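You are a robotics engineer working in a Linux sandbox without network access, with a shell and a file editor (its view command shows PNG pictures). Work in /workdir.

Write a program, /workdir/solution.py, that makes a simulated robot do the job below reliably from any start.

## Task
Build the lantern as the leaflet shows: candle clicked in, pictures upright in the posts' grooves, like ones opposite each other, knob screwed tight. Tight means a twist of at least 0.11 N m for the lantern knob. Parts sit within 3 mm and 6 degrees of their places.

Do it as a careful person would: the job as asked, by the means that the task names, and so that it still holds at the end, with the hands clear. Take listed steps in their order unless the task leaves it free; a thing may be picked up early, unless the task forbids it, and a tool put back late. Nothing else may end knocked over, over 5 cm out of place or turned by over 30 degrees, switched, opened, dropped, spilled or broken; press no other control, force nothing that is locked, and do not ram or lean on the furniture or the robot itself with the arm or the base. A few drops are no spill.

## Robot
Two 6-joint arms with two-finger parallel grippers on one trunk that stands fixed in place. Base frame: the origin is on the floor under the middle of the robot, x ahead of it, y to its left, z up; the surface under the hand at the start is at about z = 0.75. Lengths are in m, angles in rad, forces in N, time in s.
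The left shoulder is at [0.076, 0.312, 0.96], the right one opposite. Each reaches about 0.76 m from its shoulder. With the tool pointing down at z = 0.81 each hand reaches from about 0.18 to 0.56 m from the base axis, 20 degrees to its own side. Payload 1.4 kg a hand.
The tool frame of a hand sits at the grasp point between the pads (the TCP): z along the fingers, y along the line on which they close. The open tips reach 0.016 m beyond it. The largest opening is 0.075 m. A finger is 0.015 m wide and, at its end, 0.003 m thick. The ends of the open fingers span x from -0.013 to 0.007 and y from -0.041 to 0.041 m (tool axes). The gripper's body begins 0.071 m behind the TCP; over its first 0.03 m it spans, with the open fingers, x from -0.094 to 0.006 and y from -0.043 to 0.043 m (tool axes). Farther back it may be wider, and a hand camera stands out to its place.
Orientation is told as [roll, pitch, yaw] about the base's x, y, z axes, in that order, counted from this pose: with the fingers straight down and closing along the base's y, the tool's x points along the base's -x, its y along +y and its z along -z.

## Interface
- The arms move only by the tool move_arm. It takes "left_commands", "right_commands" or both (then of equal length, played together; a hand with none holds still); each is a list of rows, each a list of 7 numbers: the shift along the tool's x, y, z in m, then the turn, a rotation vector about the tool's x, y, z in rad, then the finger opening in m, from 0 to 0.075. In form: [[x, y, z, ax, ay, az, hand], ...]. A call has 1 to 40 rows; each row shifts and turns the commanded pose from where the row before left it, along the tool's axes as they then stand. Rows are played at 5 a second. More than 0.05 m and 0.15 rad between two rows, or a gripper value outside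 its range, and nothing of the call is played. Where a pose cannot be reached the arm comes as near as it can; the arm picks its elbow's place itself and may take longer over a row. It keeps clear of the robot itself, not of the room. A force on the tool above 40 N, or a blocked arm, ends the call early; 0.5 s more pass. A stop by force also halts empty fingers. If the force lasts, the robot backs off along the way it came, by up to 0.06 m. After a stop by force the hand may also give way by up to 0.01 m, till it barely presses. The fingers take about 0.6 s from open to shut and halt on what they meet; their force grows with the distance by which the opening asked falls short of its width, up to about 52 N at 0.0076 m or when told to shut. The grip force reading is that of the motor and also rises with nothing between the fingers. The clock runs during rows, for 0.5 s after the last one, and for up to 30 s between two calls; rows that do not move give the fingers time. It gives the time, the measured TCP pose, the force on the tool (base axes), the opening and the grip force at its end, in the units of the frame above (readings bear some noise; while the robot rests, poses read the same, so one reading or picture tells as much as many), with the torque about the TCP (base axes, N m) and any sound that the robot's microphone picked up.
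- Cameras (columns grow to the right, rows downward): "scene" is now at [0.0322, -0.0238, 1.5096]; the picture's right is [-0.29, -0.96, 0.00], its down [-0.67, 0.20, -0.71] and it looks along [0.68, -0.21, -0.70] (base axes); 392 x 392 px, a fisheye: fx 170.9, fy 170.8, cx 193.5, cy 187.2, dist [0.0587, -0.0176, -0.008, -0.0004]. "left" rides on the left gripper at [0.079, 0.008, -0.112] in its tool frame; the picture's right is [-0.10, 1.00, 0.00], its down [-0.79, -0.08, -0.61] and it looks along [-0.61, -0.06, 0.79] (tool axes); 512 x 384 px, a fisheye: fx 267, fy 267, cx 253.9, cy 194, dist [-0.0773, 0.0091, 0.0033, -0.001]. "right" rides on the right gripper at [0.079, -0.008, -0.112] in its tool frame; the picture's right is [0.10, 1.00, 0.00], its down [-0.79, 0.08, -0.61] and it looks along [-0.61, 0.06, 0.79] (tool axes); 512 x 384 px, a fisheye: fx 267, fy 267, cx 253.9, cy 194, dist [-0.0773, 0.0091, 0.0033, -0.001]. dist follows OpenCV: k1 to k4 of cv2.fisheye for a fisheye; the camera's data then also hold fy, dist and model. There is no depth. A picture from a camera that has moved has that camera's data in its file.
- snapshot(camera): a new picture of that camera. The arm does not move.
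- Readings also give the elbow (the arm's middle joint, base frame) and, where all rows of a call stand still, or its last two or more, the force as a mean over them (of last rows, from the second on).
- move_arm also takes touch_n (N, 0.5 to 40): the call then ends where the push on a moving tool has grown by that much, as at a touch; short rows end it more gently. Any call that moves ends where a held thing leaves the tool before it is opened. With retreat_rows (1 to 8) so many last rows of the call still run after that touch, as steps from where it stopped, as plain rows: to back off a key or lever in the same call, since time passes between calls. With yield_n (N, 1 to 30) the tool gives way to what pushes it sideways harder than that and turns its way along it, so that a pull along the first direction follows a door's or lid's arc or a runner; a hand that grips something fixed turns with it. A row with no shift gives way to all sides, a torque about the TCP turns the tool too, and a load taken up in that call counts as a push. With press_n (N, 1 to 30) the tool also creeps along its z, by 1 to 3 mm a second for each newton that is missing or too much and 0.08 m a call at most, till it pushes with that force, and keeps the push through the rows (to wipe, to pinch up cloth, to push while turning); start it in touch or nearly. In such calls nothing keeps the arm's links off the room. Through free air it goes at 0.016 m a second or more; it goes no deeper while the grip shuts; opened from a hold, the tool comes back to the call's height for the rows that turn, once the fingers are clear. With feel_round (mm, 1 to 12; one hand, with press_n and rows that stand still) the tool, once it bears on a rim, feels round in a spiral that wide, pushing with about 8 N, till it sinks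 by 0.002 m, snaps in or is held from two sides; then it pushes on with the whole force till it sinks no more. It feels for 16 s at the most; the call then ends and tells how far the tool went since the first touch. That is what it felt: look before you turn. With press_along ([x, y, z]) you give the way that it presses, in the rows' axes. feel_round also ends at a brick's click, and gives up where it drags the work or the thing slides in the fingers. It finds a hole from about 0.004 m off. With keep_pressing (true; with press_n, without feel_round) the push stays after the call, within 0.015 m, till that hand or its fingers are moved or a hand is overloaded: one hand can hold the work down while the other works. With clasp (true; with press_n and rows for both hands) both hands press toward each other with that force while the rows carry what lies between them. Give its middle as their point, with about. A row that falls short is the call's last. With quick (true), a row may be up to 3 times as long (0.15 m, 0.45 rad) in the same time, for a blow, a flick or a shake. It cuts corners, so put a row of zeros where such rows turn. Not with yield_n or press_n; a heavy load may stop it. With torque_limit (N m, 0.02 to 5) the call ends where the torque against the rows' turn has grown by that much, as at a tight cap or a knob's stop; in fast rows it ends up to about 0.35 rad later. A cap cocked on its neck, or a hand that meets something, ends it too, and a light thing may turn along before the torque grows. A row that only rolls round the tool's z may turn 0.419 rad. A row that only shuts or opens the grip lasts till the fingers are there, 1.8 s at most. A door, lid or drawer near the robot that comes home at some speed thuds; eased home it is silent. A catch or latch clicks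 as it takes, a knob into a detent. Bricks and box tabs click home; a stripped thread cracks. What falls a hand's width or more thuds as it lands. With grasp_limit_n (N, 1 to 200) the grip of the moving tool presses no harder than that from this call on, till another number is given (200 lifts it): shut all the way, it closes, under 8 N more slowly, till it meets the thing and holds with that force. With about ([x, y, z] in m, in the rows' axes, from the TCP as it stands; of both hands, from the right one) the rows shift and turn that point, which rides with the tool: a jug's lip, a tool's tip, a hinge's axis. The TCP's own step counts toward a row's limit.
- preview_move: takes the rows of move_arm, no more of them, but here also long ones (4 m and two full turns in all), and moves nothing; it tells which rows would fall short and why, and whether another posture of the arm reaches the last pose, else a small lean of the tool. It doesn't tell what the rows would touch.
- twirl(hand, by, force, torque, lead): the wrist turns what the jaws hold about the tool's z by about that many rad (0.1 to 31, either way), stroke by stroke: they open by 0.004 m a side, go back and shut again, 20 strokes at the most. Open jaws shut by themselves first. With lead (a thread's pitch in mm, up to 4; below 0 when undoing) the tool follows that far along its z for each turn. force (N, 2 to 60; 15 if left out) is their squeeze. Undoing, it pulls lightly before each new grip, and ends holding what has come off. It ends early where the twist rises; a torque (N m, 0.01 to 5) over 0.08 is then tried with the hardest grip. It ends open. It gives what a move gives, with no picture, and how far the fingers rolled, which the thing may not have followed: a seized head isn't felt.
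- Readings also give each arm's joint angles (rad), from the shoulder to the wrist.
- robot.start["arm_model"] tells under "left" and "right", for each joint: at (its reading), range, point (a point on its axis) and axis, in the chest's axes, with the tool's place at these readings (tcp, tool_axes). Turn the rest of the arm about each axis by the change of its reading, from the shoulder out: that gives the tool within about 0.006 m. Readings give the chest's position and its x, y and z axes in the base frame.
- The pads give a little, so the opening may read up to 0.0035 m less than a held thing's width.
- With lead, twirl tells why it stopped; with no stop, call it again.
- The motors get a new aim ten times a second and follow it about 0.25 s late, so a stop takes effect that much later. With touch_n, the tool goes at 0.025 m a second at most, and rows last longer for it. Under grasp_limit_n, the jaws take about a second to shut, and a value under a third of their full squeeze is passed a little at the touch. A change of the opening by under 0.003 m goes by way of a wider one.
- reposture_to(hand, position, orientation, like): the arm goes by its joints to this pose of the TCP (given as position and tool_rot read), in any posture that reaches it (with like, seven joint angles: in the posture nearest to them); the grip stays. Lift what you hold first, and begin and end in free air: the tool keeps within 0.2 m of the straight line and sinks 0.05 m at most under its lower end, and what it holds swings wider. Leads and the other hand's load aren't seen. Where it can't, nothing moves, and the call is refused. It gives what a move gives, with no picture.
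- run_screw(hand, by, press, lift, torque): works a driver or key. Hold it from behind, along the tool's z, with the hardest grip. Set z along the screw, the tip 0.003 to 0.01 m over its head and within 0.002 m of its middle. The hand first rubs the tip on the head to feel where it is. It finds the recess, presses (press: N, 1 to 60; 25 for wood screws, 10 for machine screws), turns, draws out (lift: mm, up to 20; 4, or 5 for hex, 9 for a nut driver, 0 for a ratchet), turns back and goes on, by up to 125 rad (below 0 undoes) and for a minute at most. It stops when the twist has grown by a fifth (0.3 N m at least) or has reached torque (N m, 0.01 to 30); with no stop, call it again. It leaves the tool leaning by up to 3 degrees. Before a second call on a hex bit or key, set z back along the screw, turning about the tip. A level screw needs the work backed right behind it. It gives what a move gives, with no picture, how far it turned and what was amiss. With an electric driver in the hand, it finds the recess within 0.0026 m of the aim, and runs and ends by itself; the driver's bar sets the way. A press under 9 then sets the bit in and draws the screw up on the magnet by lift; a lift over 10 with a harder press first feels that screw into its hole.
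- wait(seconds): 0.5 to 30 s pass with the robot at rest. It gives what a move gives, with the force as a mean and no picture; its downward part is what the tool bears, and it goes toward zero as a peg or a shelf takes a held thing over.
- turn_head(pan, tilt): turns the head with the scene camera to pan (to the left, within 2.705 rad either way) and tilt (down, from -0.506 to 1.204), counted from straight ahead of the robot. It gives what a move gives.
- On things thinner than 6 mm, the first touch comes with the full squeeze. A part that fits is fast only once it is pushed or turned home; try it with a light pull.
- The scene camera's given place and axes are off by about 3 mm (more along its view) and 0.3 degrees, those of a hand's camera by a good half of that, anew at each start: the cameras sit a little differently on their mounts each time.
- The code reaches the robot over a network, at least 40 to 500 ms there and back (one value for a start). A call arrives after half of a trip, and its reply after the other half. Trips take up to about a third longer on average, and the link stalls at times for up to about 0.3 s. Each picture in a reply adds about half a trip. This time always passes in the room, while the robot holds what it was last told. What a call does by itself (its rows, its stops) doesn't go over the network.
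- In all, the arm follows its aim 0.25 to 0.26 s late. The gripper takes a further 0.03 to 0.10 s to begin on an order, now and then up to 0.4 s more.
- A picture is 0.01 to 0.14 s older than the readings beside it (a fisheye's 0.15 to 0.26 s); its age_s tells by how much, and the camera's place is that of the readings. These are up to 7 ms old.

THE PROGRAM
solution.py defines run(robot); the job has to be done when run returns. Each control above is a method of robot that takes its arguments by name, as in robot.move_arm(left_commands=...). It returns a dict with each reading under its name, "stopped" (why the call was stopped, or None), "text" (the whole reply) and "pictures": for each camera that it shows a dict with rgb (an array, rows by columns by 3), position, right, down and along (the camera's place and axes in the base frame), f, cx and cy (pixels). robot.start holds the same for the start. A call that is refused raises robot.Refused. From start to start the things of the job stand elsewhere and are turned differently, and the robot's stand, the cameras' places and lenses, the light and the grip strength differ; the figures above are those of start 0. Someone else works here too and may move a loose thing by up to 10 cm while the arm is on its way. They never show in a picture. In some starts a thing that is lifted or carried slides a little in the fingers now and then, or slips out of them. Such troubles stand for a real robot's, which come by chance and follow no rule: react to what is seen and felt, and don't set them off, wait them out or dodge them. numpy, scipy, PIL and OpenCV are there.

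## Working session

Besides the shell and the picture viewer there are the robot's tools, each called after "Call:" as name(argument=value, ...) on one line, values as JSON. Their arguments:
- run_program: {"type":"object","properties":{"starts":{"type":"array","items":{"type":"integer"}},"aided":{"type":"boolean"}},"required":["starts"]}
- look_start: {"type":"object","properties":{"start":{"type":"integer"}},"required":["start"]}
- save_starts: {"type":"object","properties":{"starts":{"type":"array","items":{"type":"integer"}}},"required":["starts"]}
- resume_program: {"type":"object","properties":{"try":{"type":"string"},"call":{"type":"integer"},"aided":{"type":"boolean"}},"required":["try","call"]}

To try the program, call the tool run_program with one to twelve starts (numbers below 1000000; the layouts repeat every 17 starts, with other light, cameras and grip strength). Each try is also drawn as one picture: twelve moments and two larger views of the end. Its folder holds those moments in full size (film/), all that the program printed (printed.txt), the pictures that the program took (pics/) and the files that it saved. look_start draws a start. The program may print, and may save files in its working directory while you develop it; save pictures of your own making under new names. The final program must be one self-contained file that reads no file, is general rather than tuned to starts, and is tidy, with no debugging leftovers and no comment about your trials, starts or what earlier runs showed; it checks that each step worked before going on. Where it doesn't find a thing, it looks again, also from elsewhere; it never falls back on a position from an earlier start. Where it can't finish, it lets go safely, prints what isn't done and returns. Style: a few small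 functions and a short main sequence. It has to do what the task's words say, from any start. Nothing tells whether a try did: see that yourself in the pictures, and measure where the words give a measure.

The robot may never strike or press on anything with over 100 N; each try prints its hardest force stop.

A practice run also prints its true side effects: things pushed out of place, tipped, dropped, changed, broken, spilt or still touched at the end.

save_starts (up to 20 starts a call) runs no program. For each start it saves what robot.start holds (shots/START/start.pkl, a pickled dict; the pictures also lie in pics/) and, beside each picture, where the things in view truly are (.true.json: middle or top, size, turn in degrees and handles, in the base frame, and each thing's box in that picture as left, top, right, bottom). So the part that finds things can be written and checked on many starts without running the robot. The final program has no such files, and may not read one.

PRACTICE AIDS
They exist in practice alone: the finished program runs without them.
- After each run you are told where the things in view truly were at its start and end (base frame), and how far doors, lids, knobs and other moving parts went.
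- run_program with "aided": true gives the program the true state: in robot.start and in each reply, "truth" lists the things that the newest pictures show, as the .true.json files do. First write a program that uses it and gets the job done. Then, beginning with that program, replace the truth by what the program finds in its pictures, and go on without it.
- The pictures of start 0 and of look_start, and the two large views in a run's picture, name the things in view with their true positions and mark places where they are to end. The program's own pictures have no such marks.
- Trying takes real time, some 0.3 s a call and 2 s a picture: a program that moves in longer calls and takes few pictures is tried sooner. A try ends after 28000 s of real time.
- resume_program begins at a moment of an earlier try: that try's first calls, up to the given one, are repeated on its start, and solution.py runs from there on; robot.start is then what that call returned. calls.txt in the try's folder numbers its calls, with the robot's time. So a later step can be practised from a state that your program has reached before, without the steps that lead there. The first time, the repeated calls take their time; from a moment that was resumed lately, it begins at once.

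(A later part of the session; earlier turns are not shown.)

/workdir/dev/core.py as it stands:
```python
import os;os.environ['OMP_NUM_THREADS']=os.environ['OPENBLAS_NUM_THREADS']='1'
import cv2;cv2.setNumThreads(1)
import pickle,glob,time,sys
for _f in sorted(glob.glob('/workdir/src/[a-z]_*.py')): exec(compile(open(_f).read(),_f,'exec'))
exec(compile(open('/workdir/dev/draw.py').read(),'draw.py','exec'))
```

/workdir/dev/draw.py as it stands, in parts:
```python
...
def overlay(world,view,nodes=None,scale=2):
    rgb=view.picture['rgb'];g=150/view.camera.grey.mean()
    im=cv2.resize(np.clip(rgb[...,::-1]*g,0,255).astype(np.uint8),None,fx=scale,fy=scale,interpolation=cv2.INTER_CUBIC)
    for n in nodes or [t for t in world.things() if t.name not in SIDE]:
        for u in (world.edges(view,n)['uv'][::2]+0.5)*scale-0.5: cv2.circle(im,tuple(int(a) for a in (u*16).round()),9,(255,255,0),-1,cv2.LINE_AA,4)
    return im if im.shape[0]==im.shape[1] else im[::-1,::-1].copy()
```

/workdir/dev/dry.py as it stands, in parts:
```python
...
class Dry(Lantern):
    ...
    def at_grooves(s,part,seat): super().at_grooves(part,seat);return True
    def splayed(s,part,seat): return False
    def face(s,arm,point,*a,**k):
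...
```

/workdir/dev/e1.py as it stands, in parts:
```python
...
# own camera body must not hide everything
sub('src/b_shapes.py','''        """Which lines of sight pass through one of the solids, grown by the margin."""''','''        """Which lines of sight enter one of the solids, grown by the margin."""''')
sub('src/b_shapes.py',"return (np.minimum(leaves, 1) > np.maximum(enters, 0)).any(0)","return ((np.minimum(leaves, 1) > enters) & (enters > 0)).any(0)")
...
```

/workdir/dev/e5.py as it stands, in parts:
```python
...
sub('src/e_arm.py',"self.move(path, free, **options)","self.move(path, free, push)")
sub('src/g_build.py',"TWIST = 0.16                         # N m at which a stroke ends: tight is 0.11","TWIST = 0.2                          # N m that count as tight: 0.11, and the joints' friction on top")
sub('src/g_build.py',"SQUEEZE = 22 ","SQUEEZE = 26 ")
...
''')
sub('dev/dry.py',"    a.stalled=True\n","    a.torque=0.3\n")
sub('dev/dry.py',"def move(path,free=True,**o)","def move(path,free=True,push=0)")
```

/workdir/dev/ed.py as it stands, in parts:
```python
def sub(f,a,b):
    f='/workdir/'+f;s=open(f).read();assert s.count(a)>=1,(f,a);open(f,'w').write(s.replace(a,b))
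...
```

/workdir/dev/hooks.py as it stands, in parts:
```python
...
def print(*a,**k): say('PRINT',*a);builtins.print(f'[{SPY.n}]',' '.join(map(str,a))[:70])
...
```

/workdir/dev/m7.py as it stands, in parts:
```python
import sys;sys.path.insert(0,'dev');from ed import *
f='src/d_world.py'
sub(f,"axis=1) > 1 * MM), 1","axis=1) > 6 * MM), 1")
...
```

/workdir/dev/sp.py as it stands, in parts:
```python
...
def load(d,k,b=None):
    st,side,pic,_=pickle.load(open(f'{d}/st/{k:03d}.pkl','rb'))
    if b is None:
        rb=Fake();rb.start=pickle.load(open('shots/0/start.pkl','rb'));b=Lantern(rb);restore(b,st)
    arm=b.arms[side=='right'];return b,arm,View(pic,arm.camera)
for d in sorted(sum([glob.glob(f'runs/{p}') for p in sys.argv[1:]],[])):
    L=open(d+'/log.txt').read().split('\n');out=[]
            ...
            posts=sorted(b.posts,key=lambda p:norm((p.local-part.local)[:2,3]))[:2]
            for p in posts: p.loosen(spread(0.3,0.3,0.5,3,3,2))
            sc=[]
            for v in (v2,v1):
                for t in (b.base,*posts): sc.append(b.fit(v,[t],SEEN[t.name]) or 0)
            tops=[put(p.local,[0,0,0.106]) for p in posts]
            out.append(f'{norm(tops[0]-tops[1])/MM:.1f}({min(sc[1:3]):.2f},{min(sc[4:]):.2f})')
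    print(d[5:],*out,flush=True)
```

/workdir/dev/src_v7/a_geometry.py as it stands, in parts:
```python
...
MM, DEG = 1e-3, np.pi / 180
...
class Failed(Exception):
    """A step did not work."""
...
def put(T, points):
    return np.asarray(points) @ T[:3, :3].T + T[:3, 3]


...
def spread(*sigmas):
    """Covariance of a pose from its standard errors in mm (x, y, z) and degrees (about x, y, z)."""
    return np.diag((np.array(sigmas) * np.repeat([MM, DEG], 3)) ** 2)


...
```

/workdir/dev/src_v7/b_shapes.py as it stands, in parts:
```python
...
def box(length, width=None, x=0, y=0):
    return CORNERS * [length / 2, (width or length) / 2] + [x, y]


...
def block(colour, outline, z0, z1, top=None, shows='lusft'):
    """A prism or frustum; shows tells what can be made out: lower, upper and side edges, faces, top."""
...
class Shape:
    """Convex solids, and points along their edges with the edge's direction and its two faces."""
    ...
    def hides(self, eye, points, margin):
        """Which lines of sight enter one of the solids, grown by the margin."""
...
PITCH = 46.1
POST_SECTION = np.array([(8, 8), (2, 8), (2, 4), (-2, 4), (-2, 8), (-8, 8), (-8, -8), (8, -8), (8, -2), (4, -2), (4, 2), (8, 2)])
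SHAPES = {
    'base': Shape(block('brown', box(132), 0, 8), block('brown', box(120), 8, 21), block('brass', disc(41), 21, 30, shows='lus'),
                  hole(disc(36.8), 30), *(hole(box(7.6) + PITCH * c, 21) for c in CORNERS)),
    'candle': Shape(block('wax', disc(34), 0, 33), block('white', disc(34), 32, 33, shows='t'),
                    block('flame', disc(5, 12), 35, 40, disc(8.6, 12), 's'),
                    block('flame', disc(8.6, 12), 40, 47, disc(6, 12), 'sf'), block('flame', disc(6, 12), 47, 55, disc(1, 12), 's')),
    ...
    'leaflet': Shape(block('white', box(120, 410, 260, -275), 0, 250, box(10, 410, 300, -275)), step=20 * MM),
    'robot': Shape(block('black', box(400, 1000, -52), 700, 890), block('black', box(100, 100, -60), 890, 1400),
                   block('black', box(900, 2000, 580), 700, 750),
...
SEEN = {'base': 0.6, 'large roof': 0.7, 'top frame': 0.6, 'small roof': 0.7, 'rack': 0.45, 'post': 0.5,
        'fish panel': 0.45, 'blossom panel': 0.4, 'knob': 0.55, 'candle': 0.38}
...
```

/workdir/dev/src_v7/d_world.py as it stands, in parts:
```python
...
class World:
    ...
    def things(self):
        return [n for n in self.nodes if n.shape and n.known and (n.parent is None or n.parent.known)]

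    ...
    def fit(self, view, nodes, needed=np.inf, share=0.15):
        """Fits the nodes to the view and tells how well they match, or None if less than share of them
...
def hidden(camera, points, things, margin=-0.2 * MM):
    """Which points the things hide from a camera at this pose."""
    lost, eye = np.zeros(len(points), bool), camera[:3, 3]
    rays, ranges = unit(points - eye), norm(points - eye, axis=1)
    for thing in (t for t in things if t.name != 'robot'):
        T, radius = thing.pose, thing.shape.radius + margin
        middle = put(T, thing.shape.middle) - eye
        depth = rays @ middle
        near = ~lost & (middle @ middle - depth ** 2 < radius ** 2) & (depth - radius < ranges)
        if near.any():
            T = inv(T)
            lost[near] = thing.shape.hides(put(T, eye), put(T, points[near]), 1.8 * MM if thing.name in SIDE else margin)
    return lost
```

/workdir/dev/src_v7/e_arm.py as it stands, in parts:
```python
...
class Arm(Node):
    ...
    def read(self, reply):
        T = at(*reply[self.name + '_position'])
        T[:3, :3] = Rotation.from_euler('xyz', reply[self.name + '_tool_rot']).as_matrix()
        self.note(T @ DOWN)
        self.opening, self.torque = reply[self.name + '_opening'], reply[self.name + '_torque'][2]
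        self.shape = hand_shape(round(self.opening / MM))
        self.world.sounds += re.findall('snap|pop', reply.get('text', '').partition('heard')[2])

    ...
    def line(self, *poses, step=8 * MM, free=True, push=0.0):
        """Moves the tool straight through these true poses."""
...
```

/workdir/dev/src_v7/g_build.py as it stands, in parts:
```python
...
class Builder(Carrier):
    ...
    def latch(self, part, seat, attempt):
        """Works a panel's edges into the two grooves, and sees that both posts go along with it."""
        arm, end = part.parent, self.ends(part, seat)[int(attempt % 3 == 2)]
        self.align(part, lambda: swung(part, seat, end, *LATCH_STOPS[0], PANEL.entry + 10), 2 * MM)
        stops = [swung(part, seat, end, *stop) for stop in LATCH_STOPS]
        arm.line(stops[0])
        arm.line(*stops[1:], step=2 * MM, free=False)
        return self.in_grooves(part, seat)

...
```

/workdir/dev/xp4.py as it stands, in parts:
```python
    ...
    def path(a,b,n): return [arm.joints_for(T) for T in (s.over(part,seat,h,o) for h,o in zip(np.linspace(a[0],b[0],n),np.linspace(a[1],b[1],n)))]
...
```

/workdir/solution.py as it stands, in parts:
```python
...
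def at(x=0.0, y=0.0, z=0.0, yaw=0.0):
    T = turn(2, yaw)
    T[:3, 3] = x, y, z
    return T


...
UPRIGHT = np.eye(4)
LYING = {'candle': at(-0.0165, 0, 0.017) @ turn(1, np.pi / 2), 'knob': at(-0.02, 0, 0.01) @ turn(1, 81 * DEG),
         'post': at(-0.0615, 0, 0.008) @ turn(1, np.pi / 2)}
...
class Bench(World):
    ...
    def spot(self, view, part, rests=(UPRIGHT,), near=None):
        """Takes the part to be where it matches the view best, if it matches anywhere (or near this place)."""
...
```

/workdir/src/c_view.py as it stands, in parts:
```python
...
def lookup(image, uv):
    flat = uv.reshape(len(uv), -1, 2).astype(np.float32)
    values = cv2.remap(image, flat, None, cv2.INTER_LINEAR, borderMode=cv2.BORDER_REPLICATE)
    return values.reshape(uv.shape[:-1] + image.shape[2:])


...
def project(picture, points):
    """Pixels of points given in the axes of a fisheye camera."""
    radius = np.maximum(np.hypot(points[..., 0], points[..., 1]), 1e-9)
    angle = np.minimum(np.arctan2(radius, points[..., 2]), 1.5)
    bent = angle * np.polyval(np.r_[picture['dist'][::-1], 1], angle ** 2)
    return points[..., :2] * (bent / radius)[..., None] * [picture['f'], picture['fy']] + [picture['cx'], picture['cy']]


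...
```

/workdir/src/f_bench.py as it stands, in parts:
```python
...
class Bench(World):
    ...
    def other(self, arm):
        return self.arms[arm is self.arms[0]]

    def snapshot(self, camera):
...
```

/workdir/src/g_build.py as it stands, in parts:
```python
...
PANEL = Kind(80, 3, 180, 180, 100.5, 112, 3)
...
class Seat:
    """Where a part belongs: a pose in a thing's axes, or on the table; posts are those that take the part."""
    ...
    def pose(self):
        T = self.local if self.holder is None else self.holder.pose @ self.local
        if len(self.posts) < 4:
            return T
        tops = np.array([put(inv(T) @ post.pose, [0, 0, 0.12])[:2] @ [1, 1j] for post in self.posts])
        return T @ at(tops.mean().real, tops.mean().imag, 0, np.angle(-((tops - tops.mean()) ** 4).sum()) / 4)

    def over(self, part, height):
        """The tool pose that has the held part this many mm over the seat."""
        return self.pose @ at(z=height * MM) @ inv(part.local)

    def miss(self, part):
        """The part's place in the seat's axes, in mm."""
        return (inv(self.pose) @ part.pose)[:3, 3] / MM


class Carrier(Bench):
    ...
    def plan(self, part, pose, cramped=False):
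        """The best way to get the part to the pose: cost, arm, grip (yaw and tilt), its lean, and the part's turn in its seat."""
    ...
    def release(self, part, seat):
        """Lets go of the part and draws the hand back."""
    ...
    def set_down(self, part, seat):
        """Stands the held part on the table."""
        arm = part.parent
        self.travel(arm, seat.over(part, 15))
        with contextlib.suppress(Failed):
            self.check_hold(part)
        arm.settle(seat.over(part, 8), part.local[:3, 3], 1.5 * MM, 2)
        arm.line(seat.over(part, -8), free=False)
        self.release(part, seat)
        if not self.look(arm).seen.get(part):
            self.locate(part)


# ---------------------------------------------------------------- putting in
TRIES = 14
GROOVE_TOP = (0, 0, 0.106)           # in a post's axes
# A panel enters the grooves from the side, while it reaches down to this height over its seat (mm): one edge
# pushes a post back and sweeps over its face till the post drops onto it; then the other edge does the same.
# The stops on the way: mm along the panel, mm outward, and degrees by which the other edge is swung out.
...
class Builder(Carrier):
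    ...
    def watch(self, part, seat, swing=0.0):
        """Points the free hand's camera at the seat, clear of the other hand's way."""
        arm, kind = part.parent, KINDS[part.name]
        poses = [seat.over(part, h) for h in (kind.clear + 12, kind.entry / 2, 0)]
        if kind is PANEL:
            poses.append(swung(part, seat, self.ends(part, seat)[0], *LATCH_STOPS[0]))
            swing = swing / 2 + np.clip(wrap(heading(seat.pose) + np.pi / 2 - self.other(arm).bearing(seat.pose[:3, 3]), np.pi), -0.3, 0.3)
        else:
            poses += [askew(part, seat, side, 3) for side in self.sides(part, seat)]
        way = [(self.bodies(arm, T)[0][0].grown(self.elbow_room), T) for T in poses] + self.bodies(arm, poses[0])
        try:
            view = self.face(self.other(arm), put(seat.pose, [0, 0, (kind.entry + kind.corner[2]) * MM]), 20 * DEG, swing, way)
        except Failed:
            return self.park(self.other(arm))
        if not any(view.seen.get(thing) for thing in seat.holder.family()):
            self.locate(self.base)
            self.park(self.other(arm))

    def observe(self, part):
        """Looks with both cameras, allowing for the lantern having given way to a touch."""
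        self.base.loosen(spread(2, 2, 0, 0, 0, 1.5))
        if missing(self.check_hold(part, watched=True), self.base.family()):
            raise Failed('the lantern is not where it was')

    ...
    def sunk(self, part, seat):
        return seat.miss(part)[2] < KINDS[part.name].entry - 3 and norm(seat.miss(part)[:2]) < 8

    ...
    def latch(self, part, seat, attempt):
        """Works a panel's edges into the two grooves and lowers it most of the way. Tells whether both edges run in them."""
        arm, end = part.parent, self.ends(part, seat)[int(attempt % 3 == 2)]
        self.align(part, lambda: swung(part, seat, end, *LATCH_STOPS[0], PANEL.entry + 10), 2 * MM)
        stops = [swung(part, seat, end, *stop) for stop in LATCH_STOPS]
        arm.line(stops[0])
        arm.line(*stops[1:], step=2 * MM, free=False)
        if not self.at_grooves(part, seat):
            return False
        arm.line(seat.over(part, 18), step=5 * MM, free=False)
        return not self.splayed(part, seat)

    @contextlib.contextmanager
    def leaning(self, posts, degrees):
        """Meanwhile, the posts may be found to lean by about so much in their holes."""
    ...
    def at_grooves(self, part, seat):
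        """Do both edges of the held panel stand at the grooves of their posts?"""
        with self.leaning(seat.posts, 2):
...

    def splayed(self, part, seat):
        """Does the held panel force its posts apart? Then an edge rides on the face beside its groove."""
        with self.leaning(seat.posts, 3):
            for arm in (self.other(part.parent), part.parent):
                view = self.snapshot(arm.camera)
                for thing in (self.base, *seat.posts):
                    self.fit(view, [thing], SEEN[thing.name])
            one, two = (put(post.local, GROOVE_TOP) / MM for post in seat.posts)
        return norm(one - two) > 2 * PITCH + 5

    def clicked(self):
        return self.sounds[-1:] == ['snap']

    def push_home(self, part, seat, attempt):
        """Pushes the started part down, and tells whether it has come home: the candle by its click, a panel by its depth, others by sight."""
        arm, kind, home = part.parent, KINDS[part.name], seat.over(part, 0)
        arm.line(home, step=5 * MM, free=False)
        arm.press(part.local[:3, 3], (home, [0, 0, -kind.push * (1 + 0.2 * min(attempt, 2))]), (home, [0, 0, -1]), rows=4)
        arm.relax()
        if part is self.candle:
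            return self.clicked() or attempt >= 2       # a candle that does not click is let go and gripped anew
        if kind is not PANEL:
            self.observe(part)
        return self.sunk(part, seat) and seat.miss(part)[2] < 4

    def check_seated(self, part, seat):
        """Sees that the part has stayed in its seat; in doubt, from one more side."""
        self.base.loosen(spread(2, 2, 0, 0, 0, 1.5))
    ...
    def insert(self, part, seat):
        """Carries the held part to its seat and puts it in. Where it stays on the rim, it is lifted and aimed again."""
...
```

View /workdir/dev/a.png

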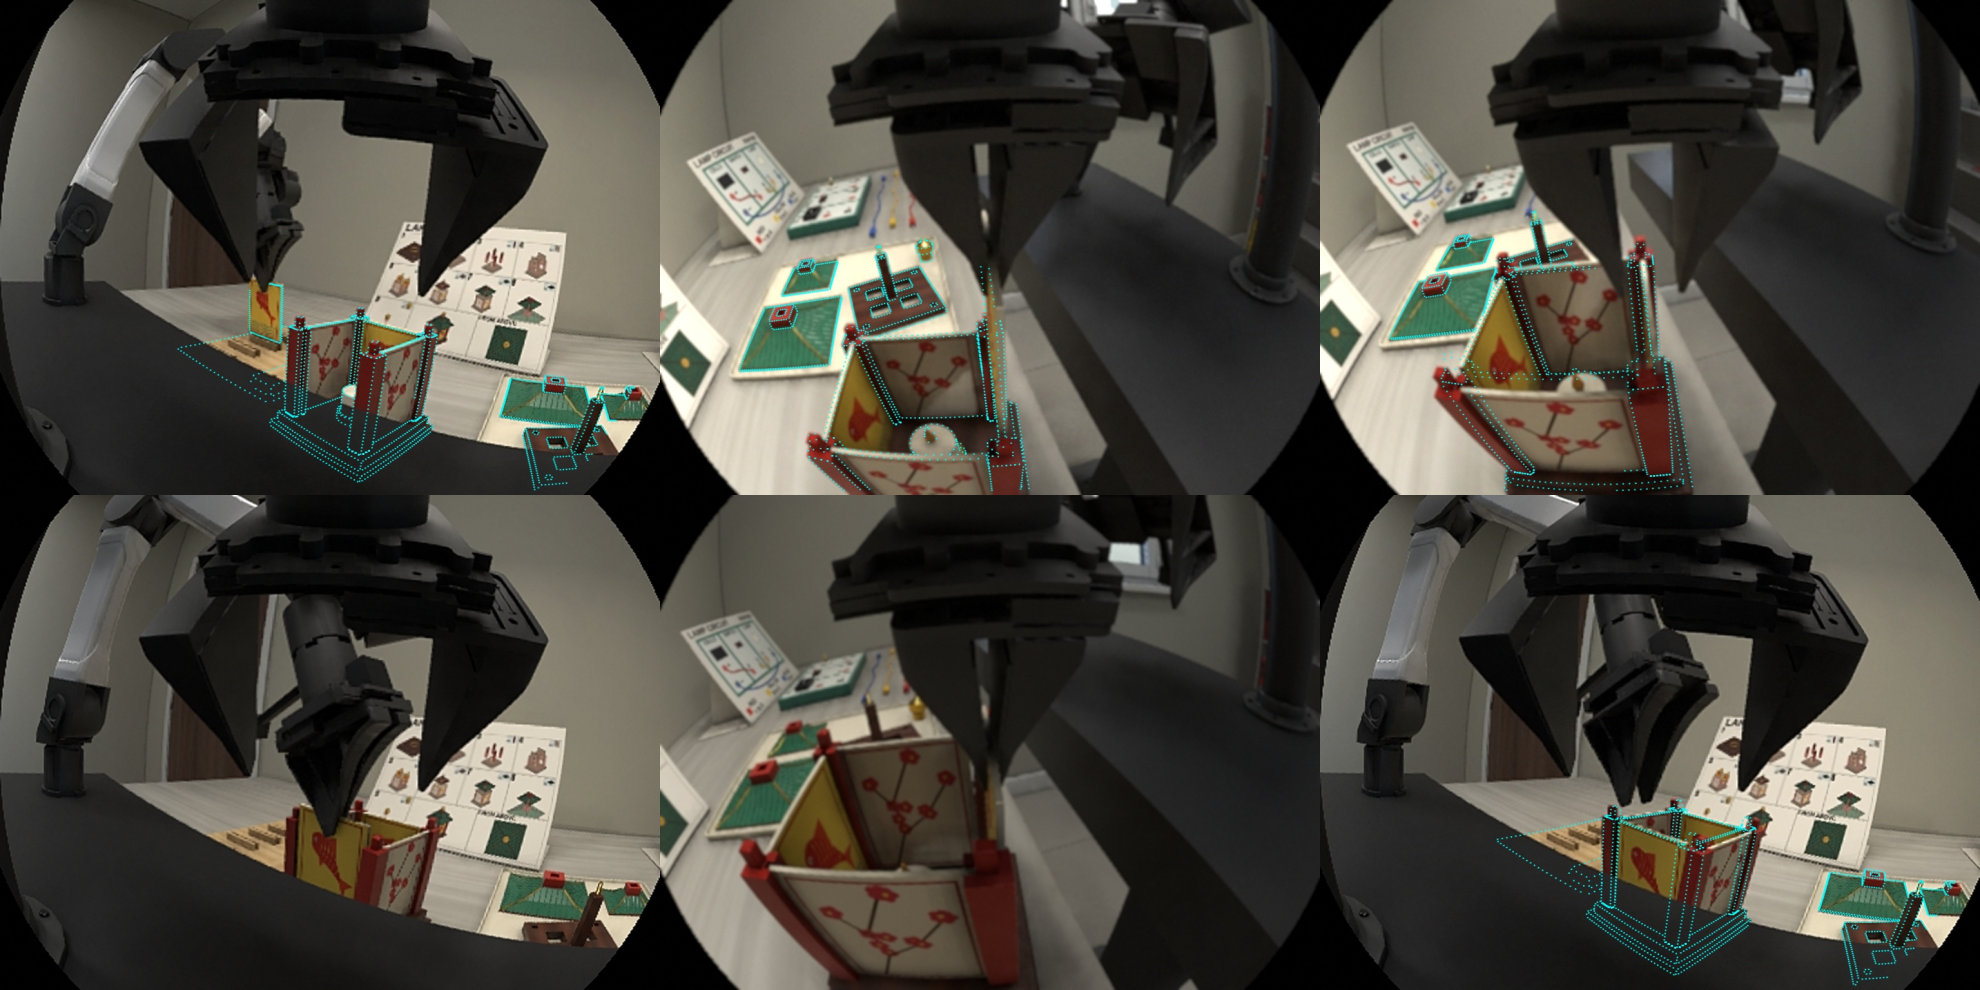

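```bash
cd /workdir; python3 - <<'E'
import sys; sys.path.insert(0,'dev')
from ed import *
f='src/g_build.py'
sub(f,'''"""Works a panel's edges into the two grooves and lowers it most of the way. Tells whether both edges run in them."""''','''"""Works a panel's edges into the two grooves, and sees that both posts go along with it."""''')
sub(f,'''        if not self.at_grooves(part, seat):
            return False
        arm.line(seat.over(part, 18), step=5 * MM, free=False)
        return not self.splayed(part, seat)
''','''        return self.at_grooves(part, seat)
''')
s=open(f).read()
a=s.index('    def splayed(self');b=s.index('    def clicked(self)')
s=s[:a]+'''    def splay(self, seat, arm):
        """By how many mm the panel that this arm has put in forces its posts apart, as it does if an edge rides beside its groove."""
        with self.leaning(seat.posts, 3):
            for camera in (self.other(arm).camera, arm.camera):
                view = self.snapshot(camera)
                for thing in (self.base, *seat.posts):
                    self.fit(view, [thing], SEEN[thing.name])
            one, two = (put(post.local, GROOVE_TOP) / MM for post in seat.posts)
        return norm(one - two) - 2 * PITCH

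'''+s[b:]
open(f,'w').write(s)
sub(f,'''a panel by its depth, others by sight."""''','''a panel by its depth and its posts, others by sight."""''')
sub(f,'''        if kind is not PANEL:
            self.observe(part)
        return self.sunk(part, seat) and seat.miss(part)[2] < 4
''','''        if kind is not PANEL:
            self.observe(part)
        elif self.splay(seat, arm) > (2.5 if seat.miss(part)[2] > 2.8 else SPLAY):
            return False
        return self.sunk(part, seat) and seat.miss(part)[2] < 4
''')
sub(f,'''                self.release(part, seat)
                return self.check_seated(part, seat)
''','''                self.release(part, seat)
                if kind is PANEL and self.splay(seat, arm) > SPLAY:
                    raise Failed(f'the {part.name} is wedged between its posts')
                return self.check_seated(part, seat)
''')
sub(f,"GROOVE_TOP = (0, 0, 0.106)           # in a post's axes\n","GROOVE_TOP = (0, 0, 0.106)           # in a post's axes\nSPLAY = 7                            # mm by which two posts may stand apart at the top, by their play alone\n")
f='src/b_shapes.py'
sub(f,"""    'robot': Shape(block('black', box(400, 1000, -52), 700, 890), block(""","""    'pedestal': Shape(PEDESTAL, step=50 * MM),
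    'robot': Shape(PEDESTAL, block(""")
sub(f,"SHAPES = {\n","PEDESTAL = block('black', box(400, 1000, -52), 700, 890)\nSHAPES = {\n")
f='src/d_world.py'
sub(f,'''    for thing in (t for t in things if t.name != 'robot'):
        T, radius = thing.pose, thing.shape.radius + margin
        middle = put(T, thing.shape.middle) - eye
''','''    for thing in things:
        shape = SHAPES['pedestal'] if thing.name == 'robot' else thing.shape
        T, radius = thing.pose, shape.radius + margin
        middle = put(T, shape.middle) - eye
''')
sub(f,"lost[near] = thing.shape.hides(","lost[near] = shape.hides(")
for d in ('dev/dry.py','dev/drylib.py'):
    sub(d,"def splayed(s,part,seat): return False","def splay(s,seat,arm): return 0")
E
cat dev/draw.py; cat > dev/pe.py <<'E'
exec(open('dev/sp.py').read().split('for d in sorted')[0])
ims=[]
for d,k in(('runs/034_start86',183),('runs/034_start86',203),('runs/034_start86',201)):
    b,arm,v=load(d,k)
    print([(t.name[:4],round(float(b.fit(v,[t],SEEN[t.name]) or -1),2)) for t in (b.base,*b.posts)])
    im=overlay(b,v,[t for t in b.things() if t.name in SEEN])
    P=np.array([(0.148,y,0.89) for y in np.arange(-0.5,0.5,0.004)]);uv=project(v.picture,put(inv(arm.camera.pose),P))
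    for u,w in uv: cv2.circle(im,(int(1023-2*u),int(767-2*w)),1,(0,0,255),-1)
    ims.append(cv2.resize(im,(660,495),interpolation=cv2.INTER_AREA))
cv2.imwrite('dev/a.png',np.hstack(ims))
E
python3 dev/pe.py
```

```text
np.set_printoptions(precision=4,suppress=True,linewidth=200)
NAMES={'lantern base':'base','lantern post':'post','plastic candle':'candle','lantern knob':'knob','lantern parts rack':'rack','lantern parts tray':'tray'}
def truths(th): return [(NAMES.get(t['name'],t['name']),np.r_[t['centre'][:2],t['foot_top_z'][0]],t.get('yaw',0)) for t in th]
def terr(node,th):
    c=[(norm(p-node.pose[:3,3]),p,y) for n,p,y in truths(th) if n==node.name]
    if not c: return None
    _,p,y=min(c,key=lambda t:t[0]);per={'candle':1e-6,'knob':1e-6,'post':360}.get(node.name,90)
    return np.r_[(node.pose[:3,3]-p)/MM,wrap(heading(node.pose)/DEG-y,per)].round(1)
def overlay(world,view,nodes=None,scale=2):
    rgb=view.picture['rgb'];g=150/view.camera.grey.mean()
    im=cv2.resize(np.clip(rgb[...,::-1]*g,0,255).astype(np.uint8),None,fx=scale,fy=scale,interpolation=cv2.INTER_CUBIC)
    for n in nodes or [t for t in world.things() if t.name not in SIDE]:
        for u in (world.edges(view,n)['uv'][::2]+0.5)*scale-0.5: cv2.circle(im,tuple(int(a) for a in (u*16).round()),9,(255,255,0),-1,cv2.LINE_AA,4)
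    return im if im.shape[0]==im.shape[1] else im[::-1,::-1].copy()
[('base', -1.0), ('post', 0.92), ('post', 0.93), ('post', 0.77), ('post', 0.99)]
[('base', -1.0), ('post', 0.53), ('post', 0.75), ('post', 0.68), ('post', 0.69)]
[('base', -1.0), ('post', 0.73), ('post', 0.72), ('post', 0.91), ('post', 0.88)]
```

View /workdir/dev/a.png

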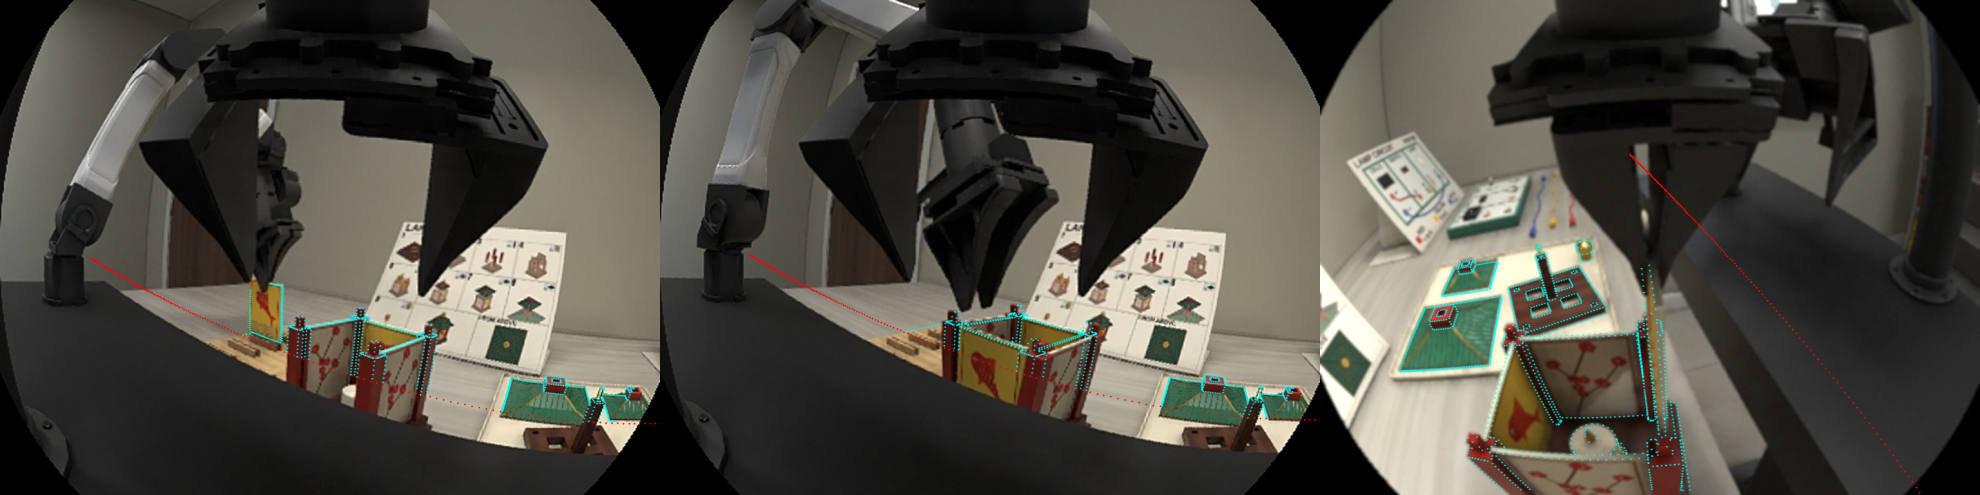

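```bash
cd /workdir; cat > dev/pe2.py <<'E'
exec(open('dev/sp.py').read().split('for d in sorted')[0])
V=[]
for d,k,ys in(('runs/034_start86',183,np.r_[0.1:0.3:0.01,-0.2:-0.12:0.005]),('runs/034_start86',201,np.r_[-0.3:-0.05:0.01]),('runs/033_start86',165,np.r_[-0.3:-0.05:0.01]),('runs/033_start86',156,np.r_[-0.15:0.1:0.01])):
    b,arm,v=load(d,k);V.append((v,inv(arm.camera.pose),ys,arm.camera.pose[:3,3].round(2)))
for v,T,ys,c in V:
    print(c,end=' ')
    for z in(0.85,0.86,0.87,0.88):
        xs=np.arange(0.09,0.17,0.001)
        P=np.stack(np.meshgrid(xs,ys,[z],indexing='ij'),-1)[:,:,0]
        g=lookup(v.log[...,1],project(v.picture,put(T,P)));s=np.median(g[4:]-g[:-4],axis=1)
        print(f'z{z}: x{xs[2+s.argmax()]:.3f}({s.max():.2f})',end=' ')
    print()
E
python3 dev/pe2.py
```

```text
[-0.01 -0.15  0.97] z0.85: x0.155(0.02) z0.86: x0.161(0.67) z0.87: x0.145(0.69) z0.88: x0.129(0.68) 
[0.25 0.13 1.02] z0.85: x0.122(0.03) z0.86: x0.168(0.03) z0.87: x0.099(0.03) z0.88: x0.164(0.03) 
[0.26 0.14 1.06] z0.85: x0.165(0.02) z0.86: x0.163(0.02) z0.87: x0.154(0.01) z0.88: x0.163(0.01) 
[ 0.24 -0.34  0.97] z0.85: x0.162(0.04) z0.86: x0.167(0.04) z0.87: x0.168(0.00) z0.88: x0.093(-0.01) 
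```

```bash
cd /workdir; python3 - <<'E'
import sys; sys.path.insert(0,'dev')
from ed import *
f='src/b_shapes.py'
sub(f,"""    'pedestal': Shape(PEDESTAL, step=50 * MM),
    'robot': Shape(PEDESTAL, block(""","""    'pedestal': Shape(block('black', box(400, 1000, -52), 700, 870), step=50 * MM),      # the part of the robot that may block a view
    'robot': Shape(block('black', box(400, 1000, -52), 700, 890), block(""")
sub(f,"PEDESTAL = block('black', box(400, 1000, -52), 700, 890)\n","")
sub('dev/sp.py',"spread(0.3,0.3,0.5,3,3,2)","spread(0.2,0.2,0.1,3,3,2)")
sub('dev/sp.py',"for v in (v2,v1):","for v in (v2,v1)*int(os.environ.get('N',1)):")
sub('dev/sp.py',"out.append(f'{norm(tops[0]-tops[1])/MM:.1f}({min(sc[1:3]):.2f},{min(sc[4:]):.2f})')","out.append(f'{norm(tops[0]-tops[1])/MM-92.2:.1f}({min(sc[1:3]):.1f},{min(sc[4:6]):.1f})')")
E
(python3 dev/sp.py '033_start*' '034*' > /tmp/a.txt 2>&1 & python3 dev/sp.py '032_start*' > /tmp/b.txt 2>&1; wait); cat /tmp/a.txt /tmp/b.txt; python3 - <<'E'
import re,glob,numpy as np
z=[]
for f in glob.glob('/workdir/runs/03[23]*/log.txt'):
    p=0
    for l in open(f):
        if 'START' in l: p='panel' in l
        if 'HOME' in l and p: z.append(float(re.findall(r'-?\d+\.?\d*',l.split('HOME')[1])[2]))
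print(np.sort(z)[-14:],len(z))
E
```

```text
033_start100 -0.1(0.9,0.9) 0.4(0.8,0.8) 0.9(0.9,0.6) 0.3(0.8,0.9)
033_start101 0.8(0.9,0.6) 0.1(1.0,0.9) 0.2(0.6,1.0) 0.4(0.9,0.9)
033_start102 -0.9(0.7,0.8) 3.0(0.2,0.9) 0.8(0.5,0.9) -0.3(0.8,0.9)
033_start106
033_start86 0.5(0.9,0.8) 18.6(0.9,0.8)
033_start88 0.2(0.8,0.8) -1.4(0.8,0.8) 0.5(0.8,0.9) 2.5(0.0,0.8)
033_start90 0.9(0.9,0.7) 1.3(0.1,0.8) 1.1(0.5,0.9) 0.3(0.8,0.8)
033_start91 0.4(0.9,0.4) 0.4(0.9,0.8) 0.3(0.6,0.5) -0.5(0.7,0.4)
033_start92 0.9(0.9,1.0) 0.6(0.9,0.9) -0.1(0.6,0.3) 0.1(0.8,0.9)
033_start93 -0.4(0.9,0.9) 0.5(0.8,0.9) -0.1(0.8,0.8) 4.7(0.8,0.5)
033_start94 0.1(0.9,0.8) 0.4(0.7,0.6) 0.8(0.3,0.5) 0.2(0.8,0.5)
033_start95 0.3(0.9,0.9) 0.5(0.8,0.8) 0.3(0.6,0.3) 0.6(0.8,0.9)
034_start86 0.5(0.9,0.9) 0.9(0.4,0.8) 19.1(0.9,0.7)
032_start76 -0.0(0.9,0.9) 0.7(0.8,0.8) 0.2(0.8,0.8) 0.2(0.8,0.9)
032_start77 0.7(0.8,0.9) 1.3(0.9,0.9) 1.2(0.7,0.9) 1.4(0.8,0.7)
032_start78 0.1(1.0,0.9) 0.6(0.8,0.8) 0.3(0.8,0.9) -0.7(0.9,0.9)
032_start79 -2.0(0.8,0.9) 1.0(0.9,0.9) 0.4(0.8,0.9) 0.6(0.8,0.9)
032_start80 1.0(0.7,0.9) 1.1(0.8,0.8) 1.0(0.9,1.0) -0.4(0.2,0.9)
032_start81 0.4(0.9,0.8) 0.1(0.9,0.8) 0.1(0.9,0.9) -0.0(0.6,0.9)
032_start82 1.2(0.9,1.0) 0.8(0.9,0.9) 0.6(0.5,0.6) 0.5(0.8,0.9)
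032_start83 0.3(0.9,0.9) 0.3(0.8,0.8) -0.5(0.4,0.8) 0.4(0.5,0.7)
032_start84 1.5(0.9,0.6) -0.6(0.2,0.9) -0.4(0.6,0.5) -0.1(0.9,0.8)
032_start85 0.1(0.9,0.9) 0.9(0.9,0.9) -3.6(0.9,0.4) 1.5(0.2,0.5)
032_start87 -0.2(0.8,0.9) 0.3(0.9,0.8) 0.1(0.8,0.8) 1.1(0.9,0.8)
032_start89 1.8(0.8,0.9) 0.6(0.9,1.0) 0.9(0.7,1.0) 0.3(0.8,0.9)
[2.01 2.03 2.1  2.13 2.14 2.26 2.53 2.59 2.74 2.96 3.75 4.03 5.8  6.27] 93
```

```bash
cd /workdir; python3 - <<'E'
import sys; sys.path.insert(0,'dev')
from ed import *
f='src/g_build.py'
sub(f,'''        if kind is not PANEL:
            self.observe(part)
        elif self.splay(seat, arm) > (2.5 if seat.miss(part)[2] > 2.8 else SPLAY):
            return False
        return''','''        if kind is PANEL:
            return self.sunk(part, seat) and seat.miss(part)[2] < 3.4 and self.splay(seat, arm) < SPLAY
        self.observe(part)
        return''')
sub(f,"SPLAY = 7 ","SPLAY = 8 ")
E
cat > dev/c3.py <<'E'
exec(open('dev/sp.py').read().split('for d in sorted')[0])
for k in (29,39):
    b,arm,v=load('runs/033_start106',k);t=time.time()
    print(k,b.spot(v,b.candle,[UPRIGHT,LYING['candle']],put(b.candle.pose,b.candle.shape.middle)),b.candle.pose[:3,3].round(3),b.candle.rest is UPRIGHT,round(time.time()-t,1))
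    print('  plan',b.plan(b.candle,b.base.pose@at(z=0.022))[::2])
b,a1,v1=load('runs/034_start86',202);_,a2,v2=load('runs/034_start86',203,b);views={a1.camera:v1,a2.camera:v2};b.snapshot=lambda c:views[c]
part=min((p for p in b.panels if p.parent is b.base),key=lambda p:-np.trace(b.cov[np.ix_(p.slot,p.slot)]))
posts=sorted(b.posts,key=lambda p:norm((p.local-part.local)[:2,3]))[:2];seat=Seat(b.base,part.local,posts)
print('splay',b.splay(seat,a1),'regrip',b.plan(part,seat.pose)[::2])
E
(python3 dev/dry.py 1 4 > /tmp/d1.txt 2>&1 & python3 dev/c3.py; python3 dev/dry.py 8 > /tmp/d2.txt 2>&1; wait); cat /tmp/d1.txt /tmp/d2.txt | sed -E 's/ t[0-9]+ -?[0-9]+>-?[0-9]+//g' | cut -c1-460; python3 dev/build.py; python3 -m pyflakes solution.py 2>&1 | head
```

```text
29 True [0.301 0.652 0.752] True 3.3
  plan (np.float64(1.2544495961546998), (60, 20), 240)
39 True [0.303 0.652 0.752] True 2.2
  plan (np.float64(1.2550324326878148), (60, 20), 240)
splay 19.478792113890606 regrip (np.float64(1.1702614297496758), (0, 25), 0)
1: base:r1.1>[0.28, 0.01] @ [0.28 0.01] -10 0.5 candl:l1.5/34 post:l1.2/34 post:l1.2/34 post:l1.3/34 post:l1.2/31 bloss:l1.8/31 bloss:l1.7/28 fish :l1.7/31 fish :l1.9/31 top f:r1.4/31 large:r1.3/34 small:r1.3/34 knob:r1.6 first 150t30/31The knob is tight at a twist of 0.30 N m.
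 then 150t5 [26s 156]
4: candl:l2.6>[0.36, 0.57] base:r1.1>[0.34, 0.01] knob:l3.6>[0.29, 0.67] @ [0.34 0.01] 10 0.7 candl:l1.3/31 post:l1.3/37 post:l1.2/34 post:l1.3/37 post:l1.2/37 bloss:l1.7/28 bloss:l1.6/28 fish :l1.7/31 fish :l2.1/31 top f:r1.5/31 large:r1.4/31 small:r1.4/31 knob:l1.3 first 140t30/28The knob is tight at a twist of 0.30 N m.
 then 150t5 [48s 166]
8: base:l1.1>[0.41, -0.0] @ [ 0.41 -0.  ] 0 1.3 candl:l1.9/28 post:l1.5/34 post:l1.5/31 post:l1.4/31 post:l1.2/31 bloss:l2.5/31 bloss:l7.7/28 fish :l3.0/28 fish :l3.5/28 top f:r1.4/28 large:r1.7/34 small:r1.7/34 knob:r1.4 first 120t30/28The knob is tight at a twist of 0.30 N m.
 then 120t20 [25s 156]
1668 lines
python3.13: No module named pyflakes
```

```bash
cd /workdir; rm -rf dev/src_v8; cp -r src dev/src_v8; cp solution.py dev/solution_v8.py; grep -c 'dev_run\|hook' solution.py
```

```text
0
```

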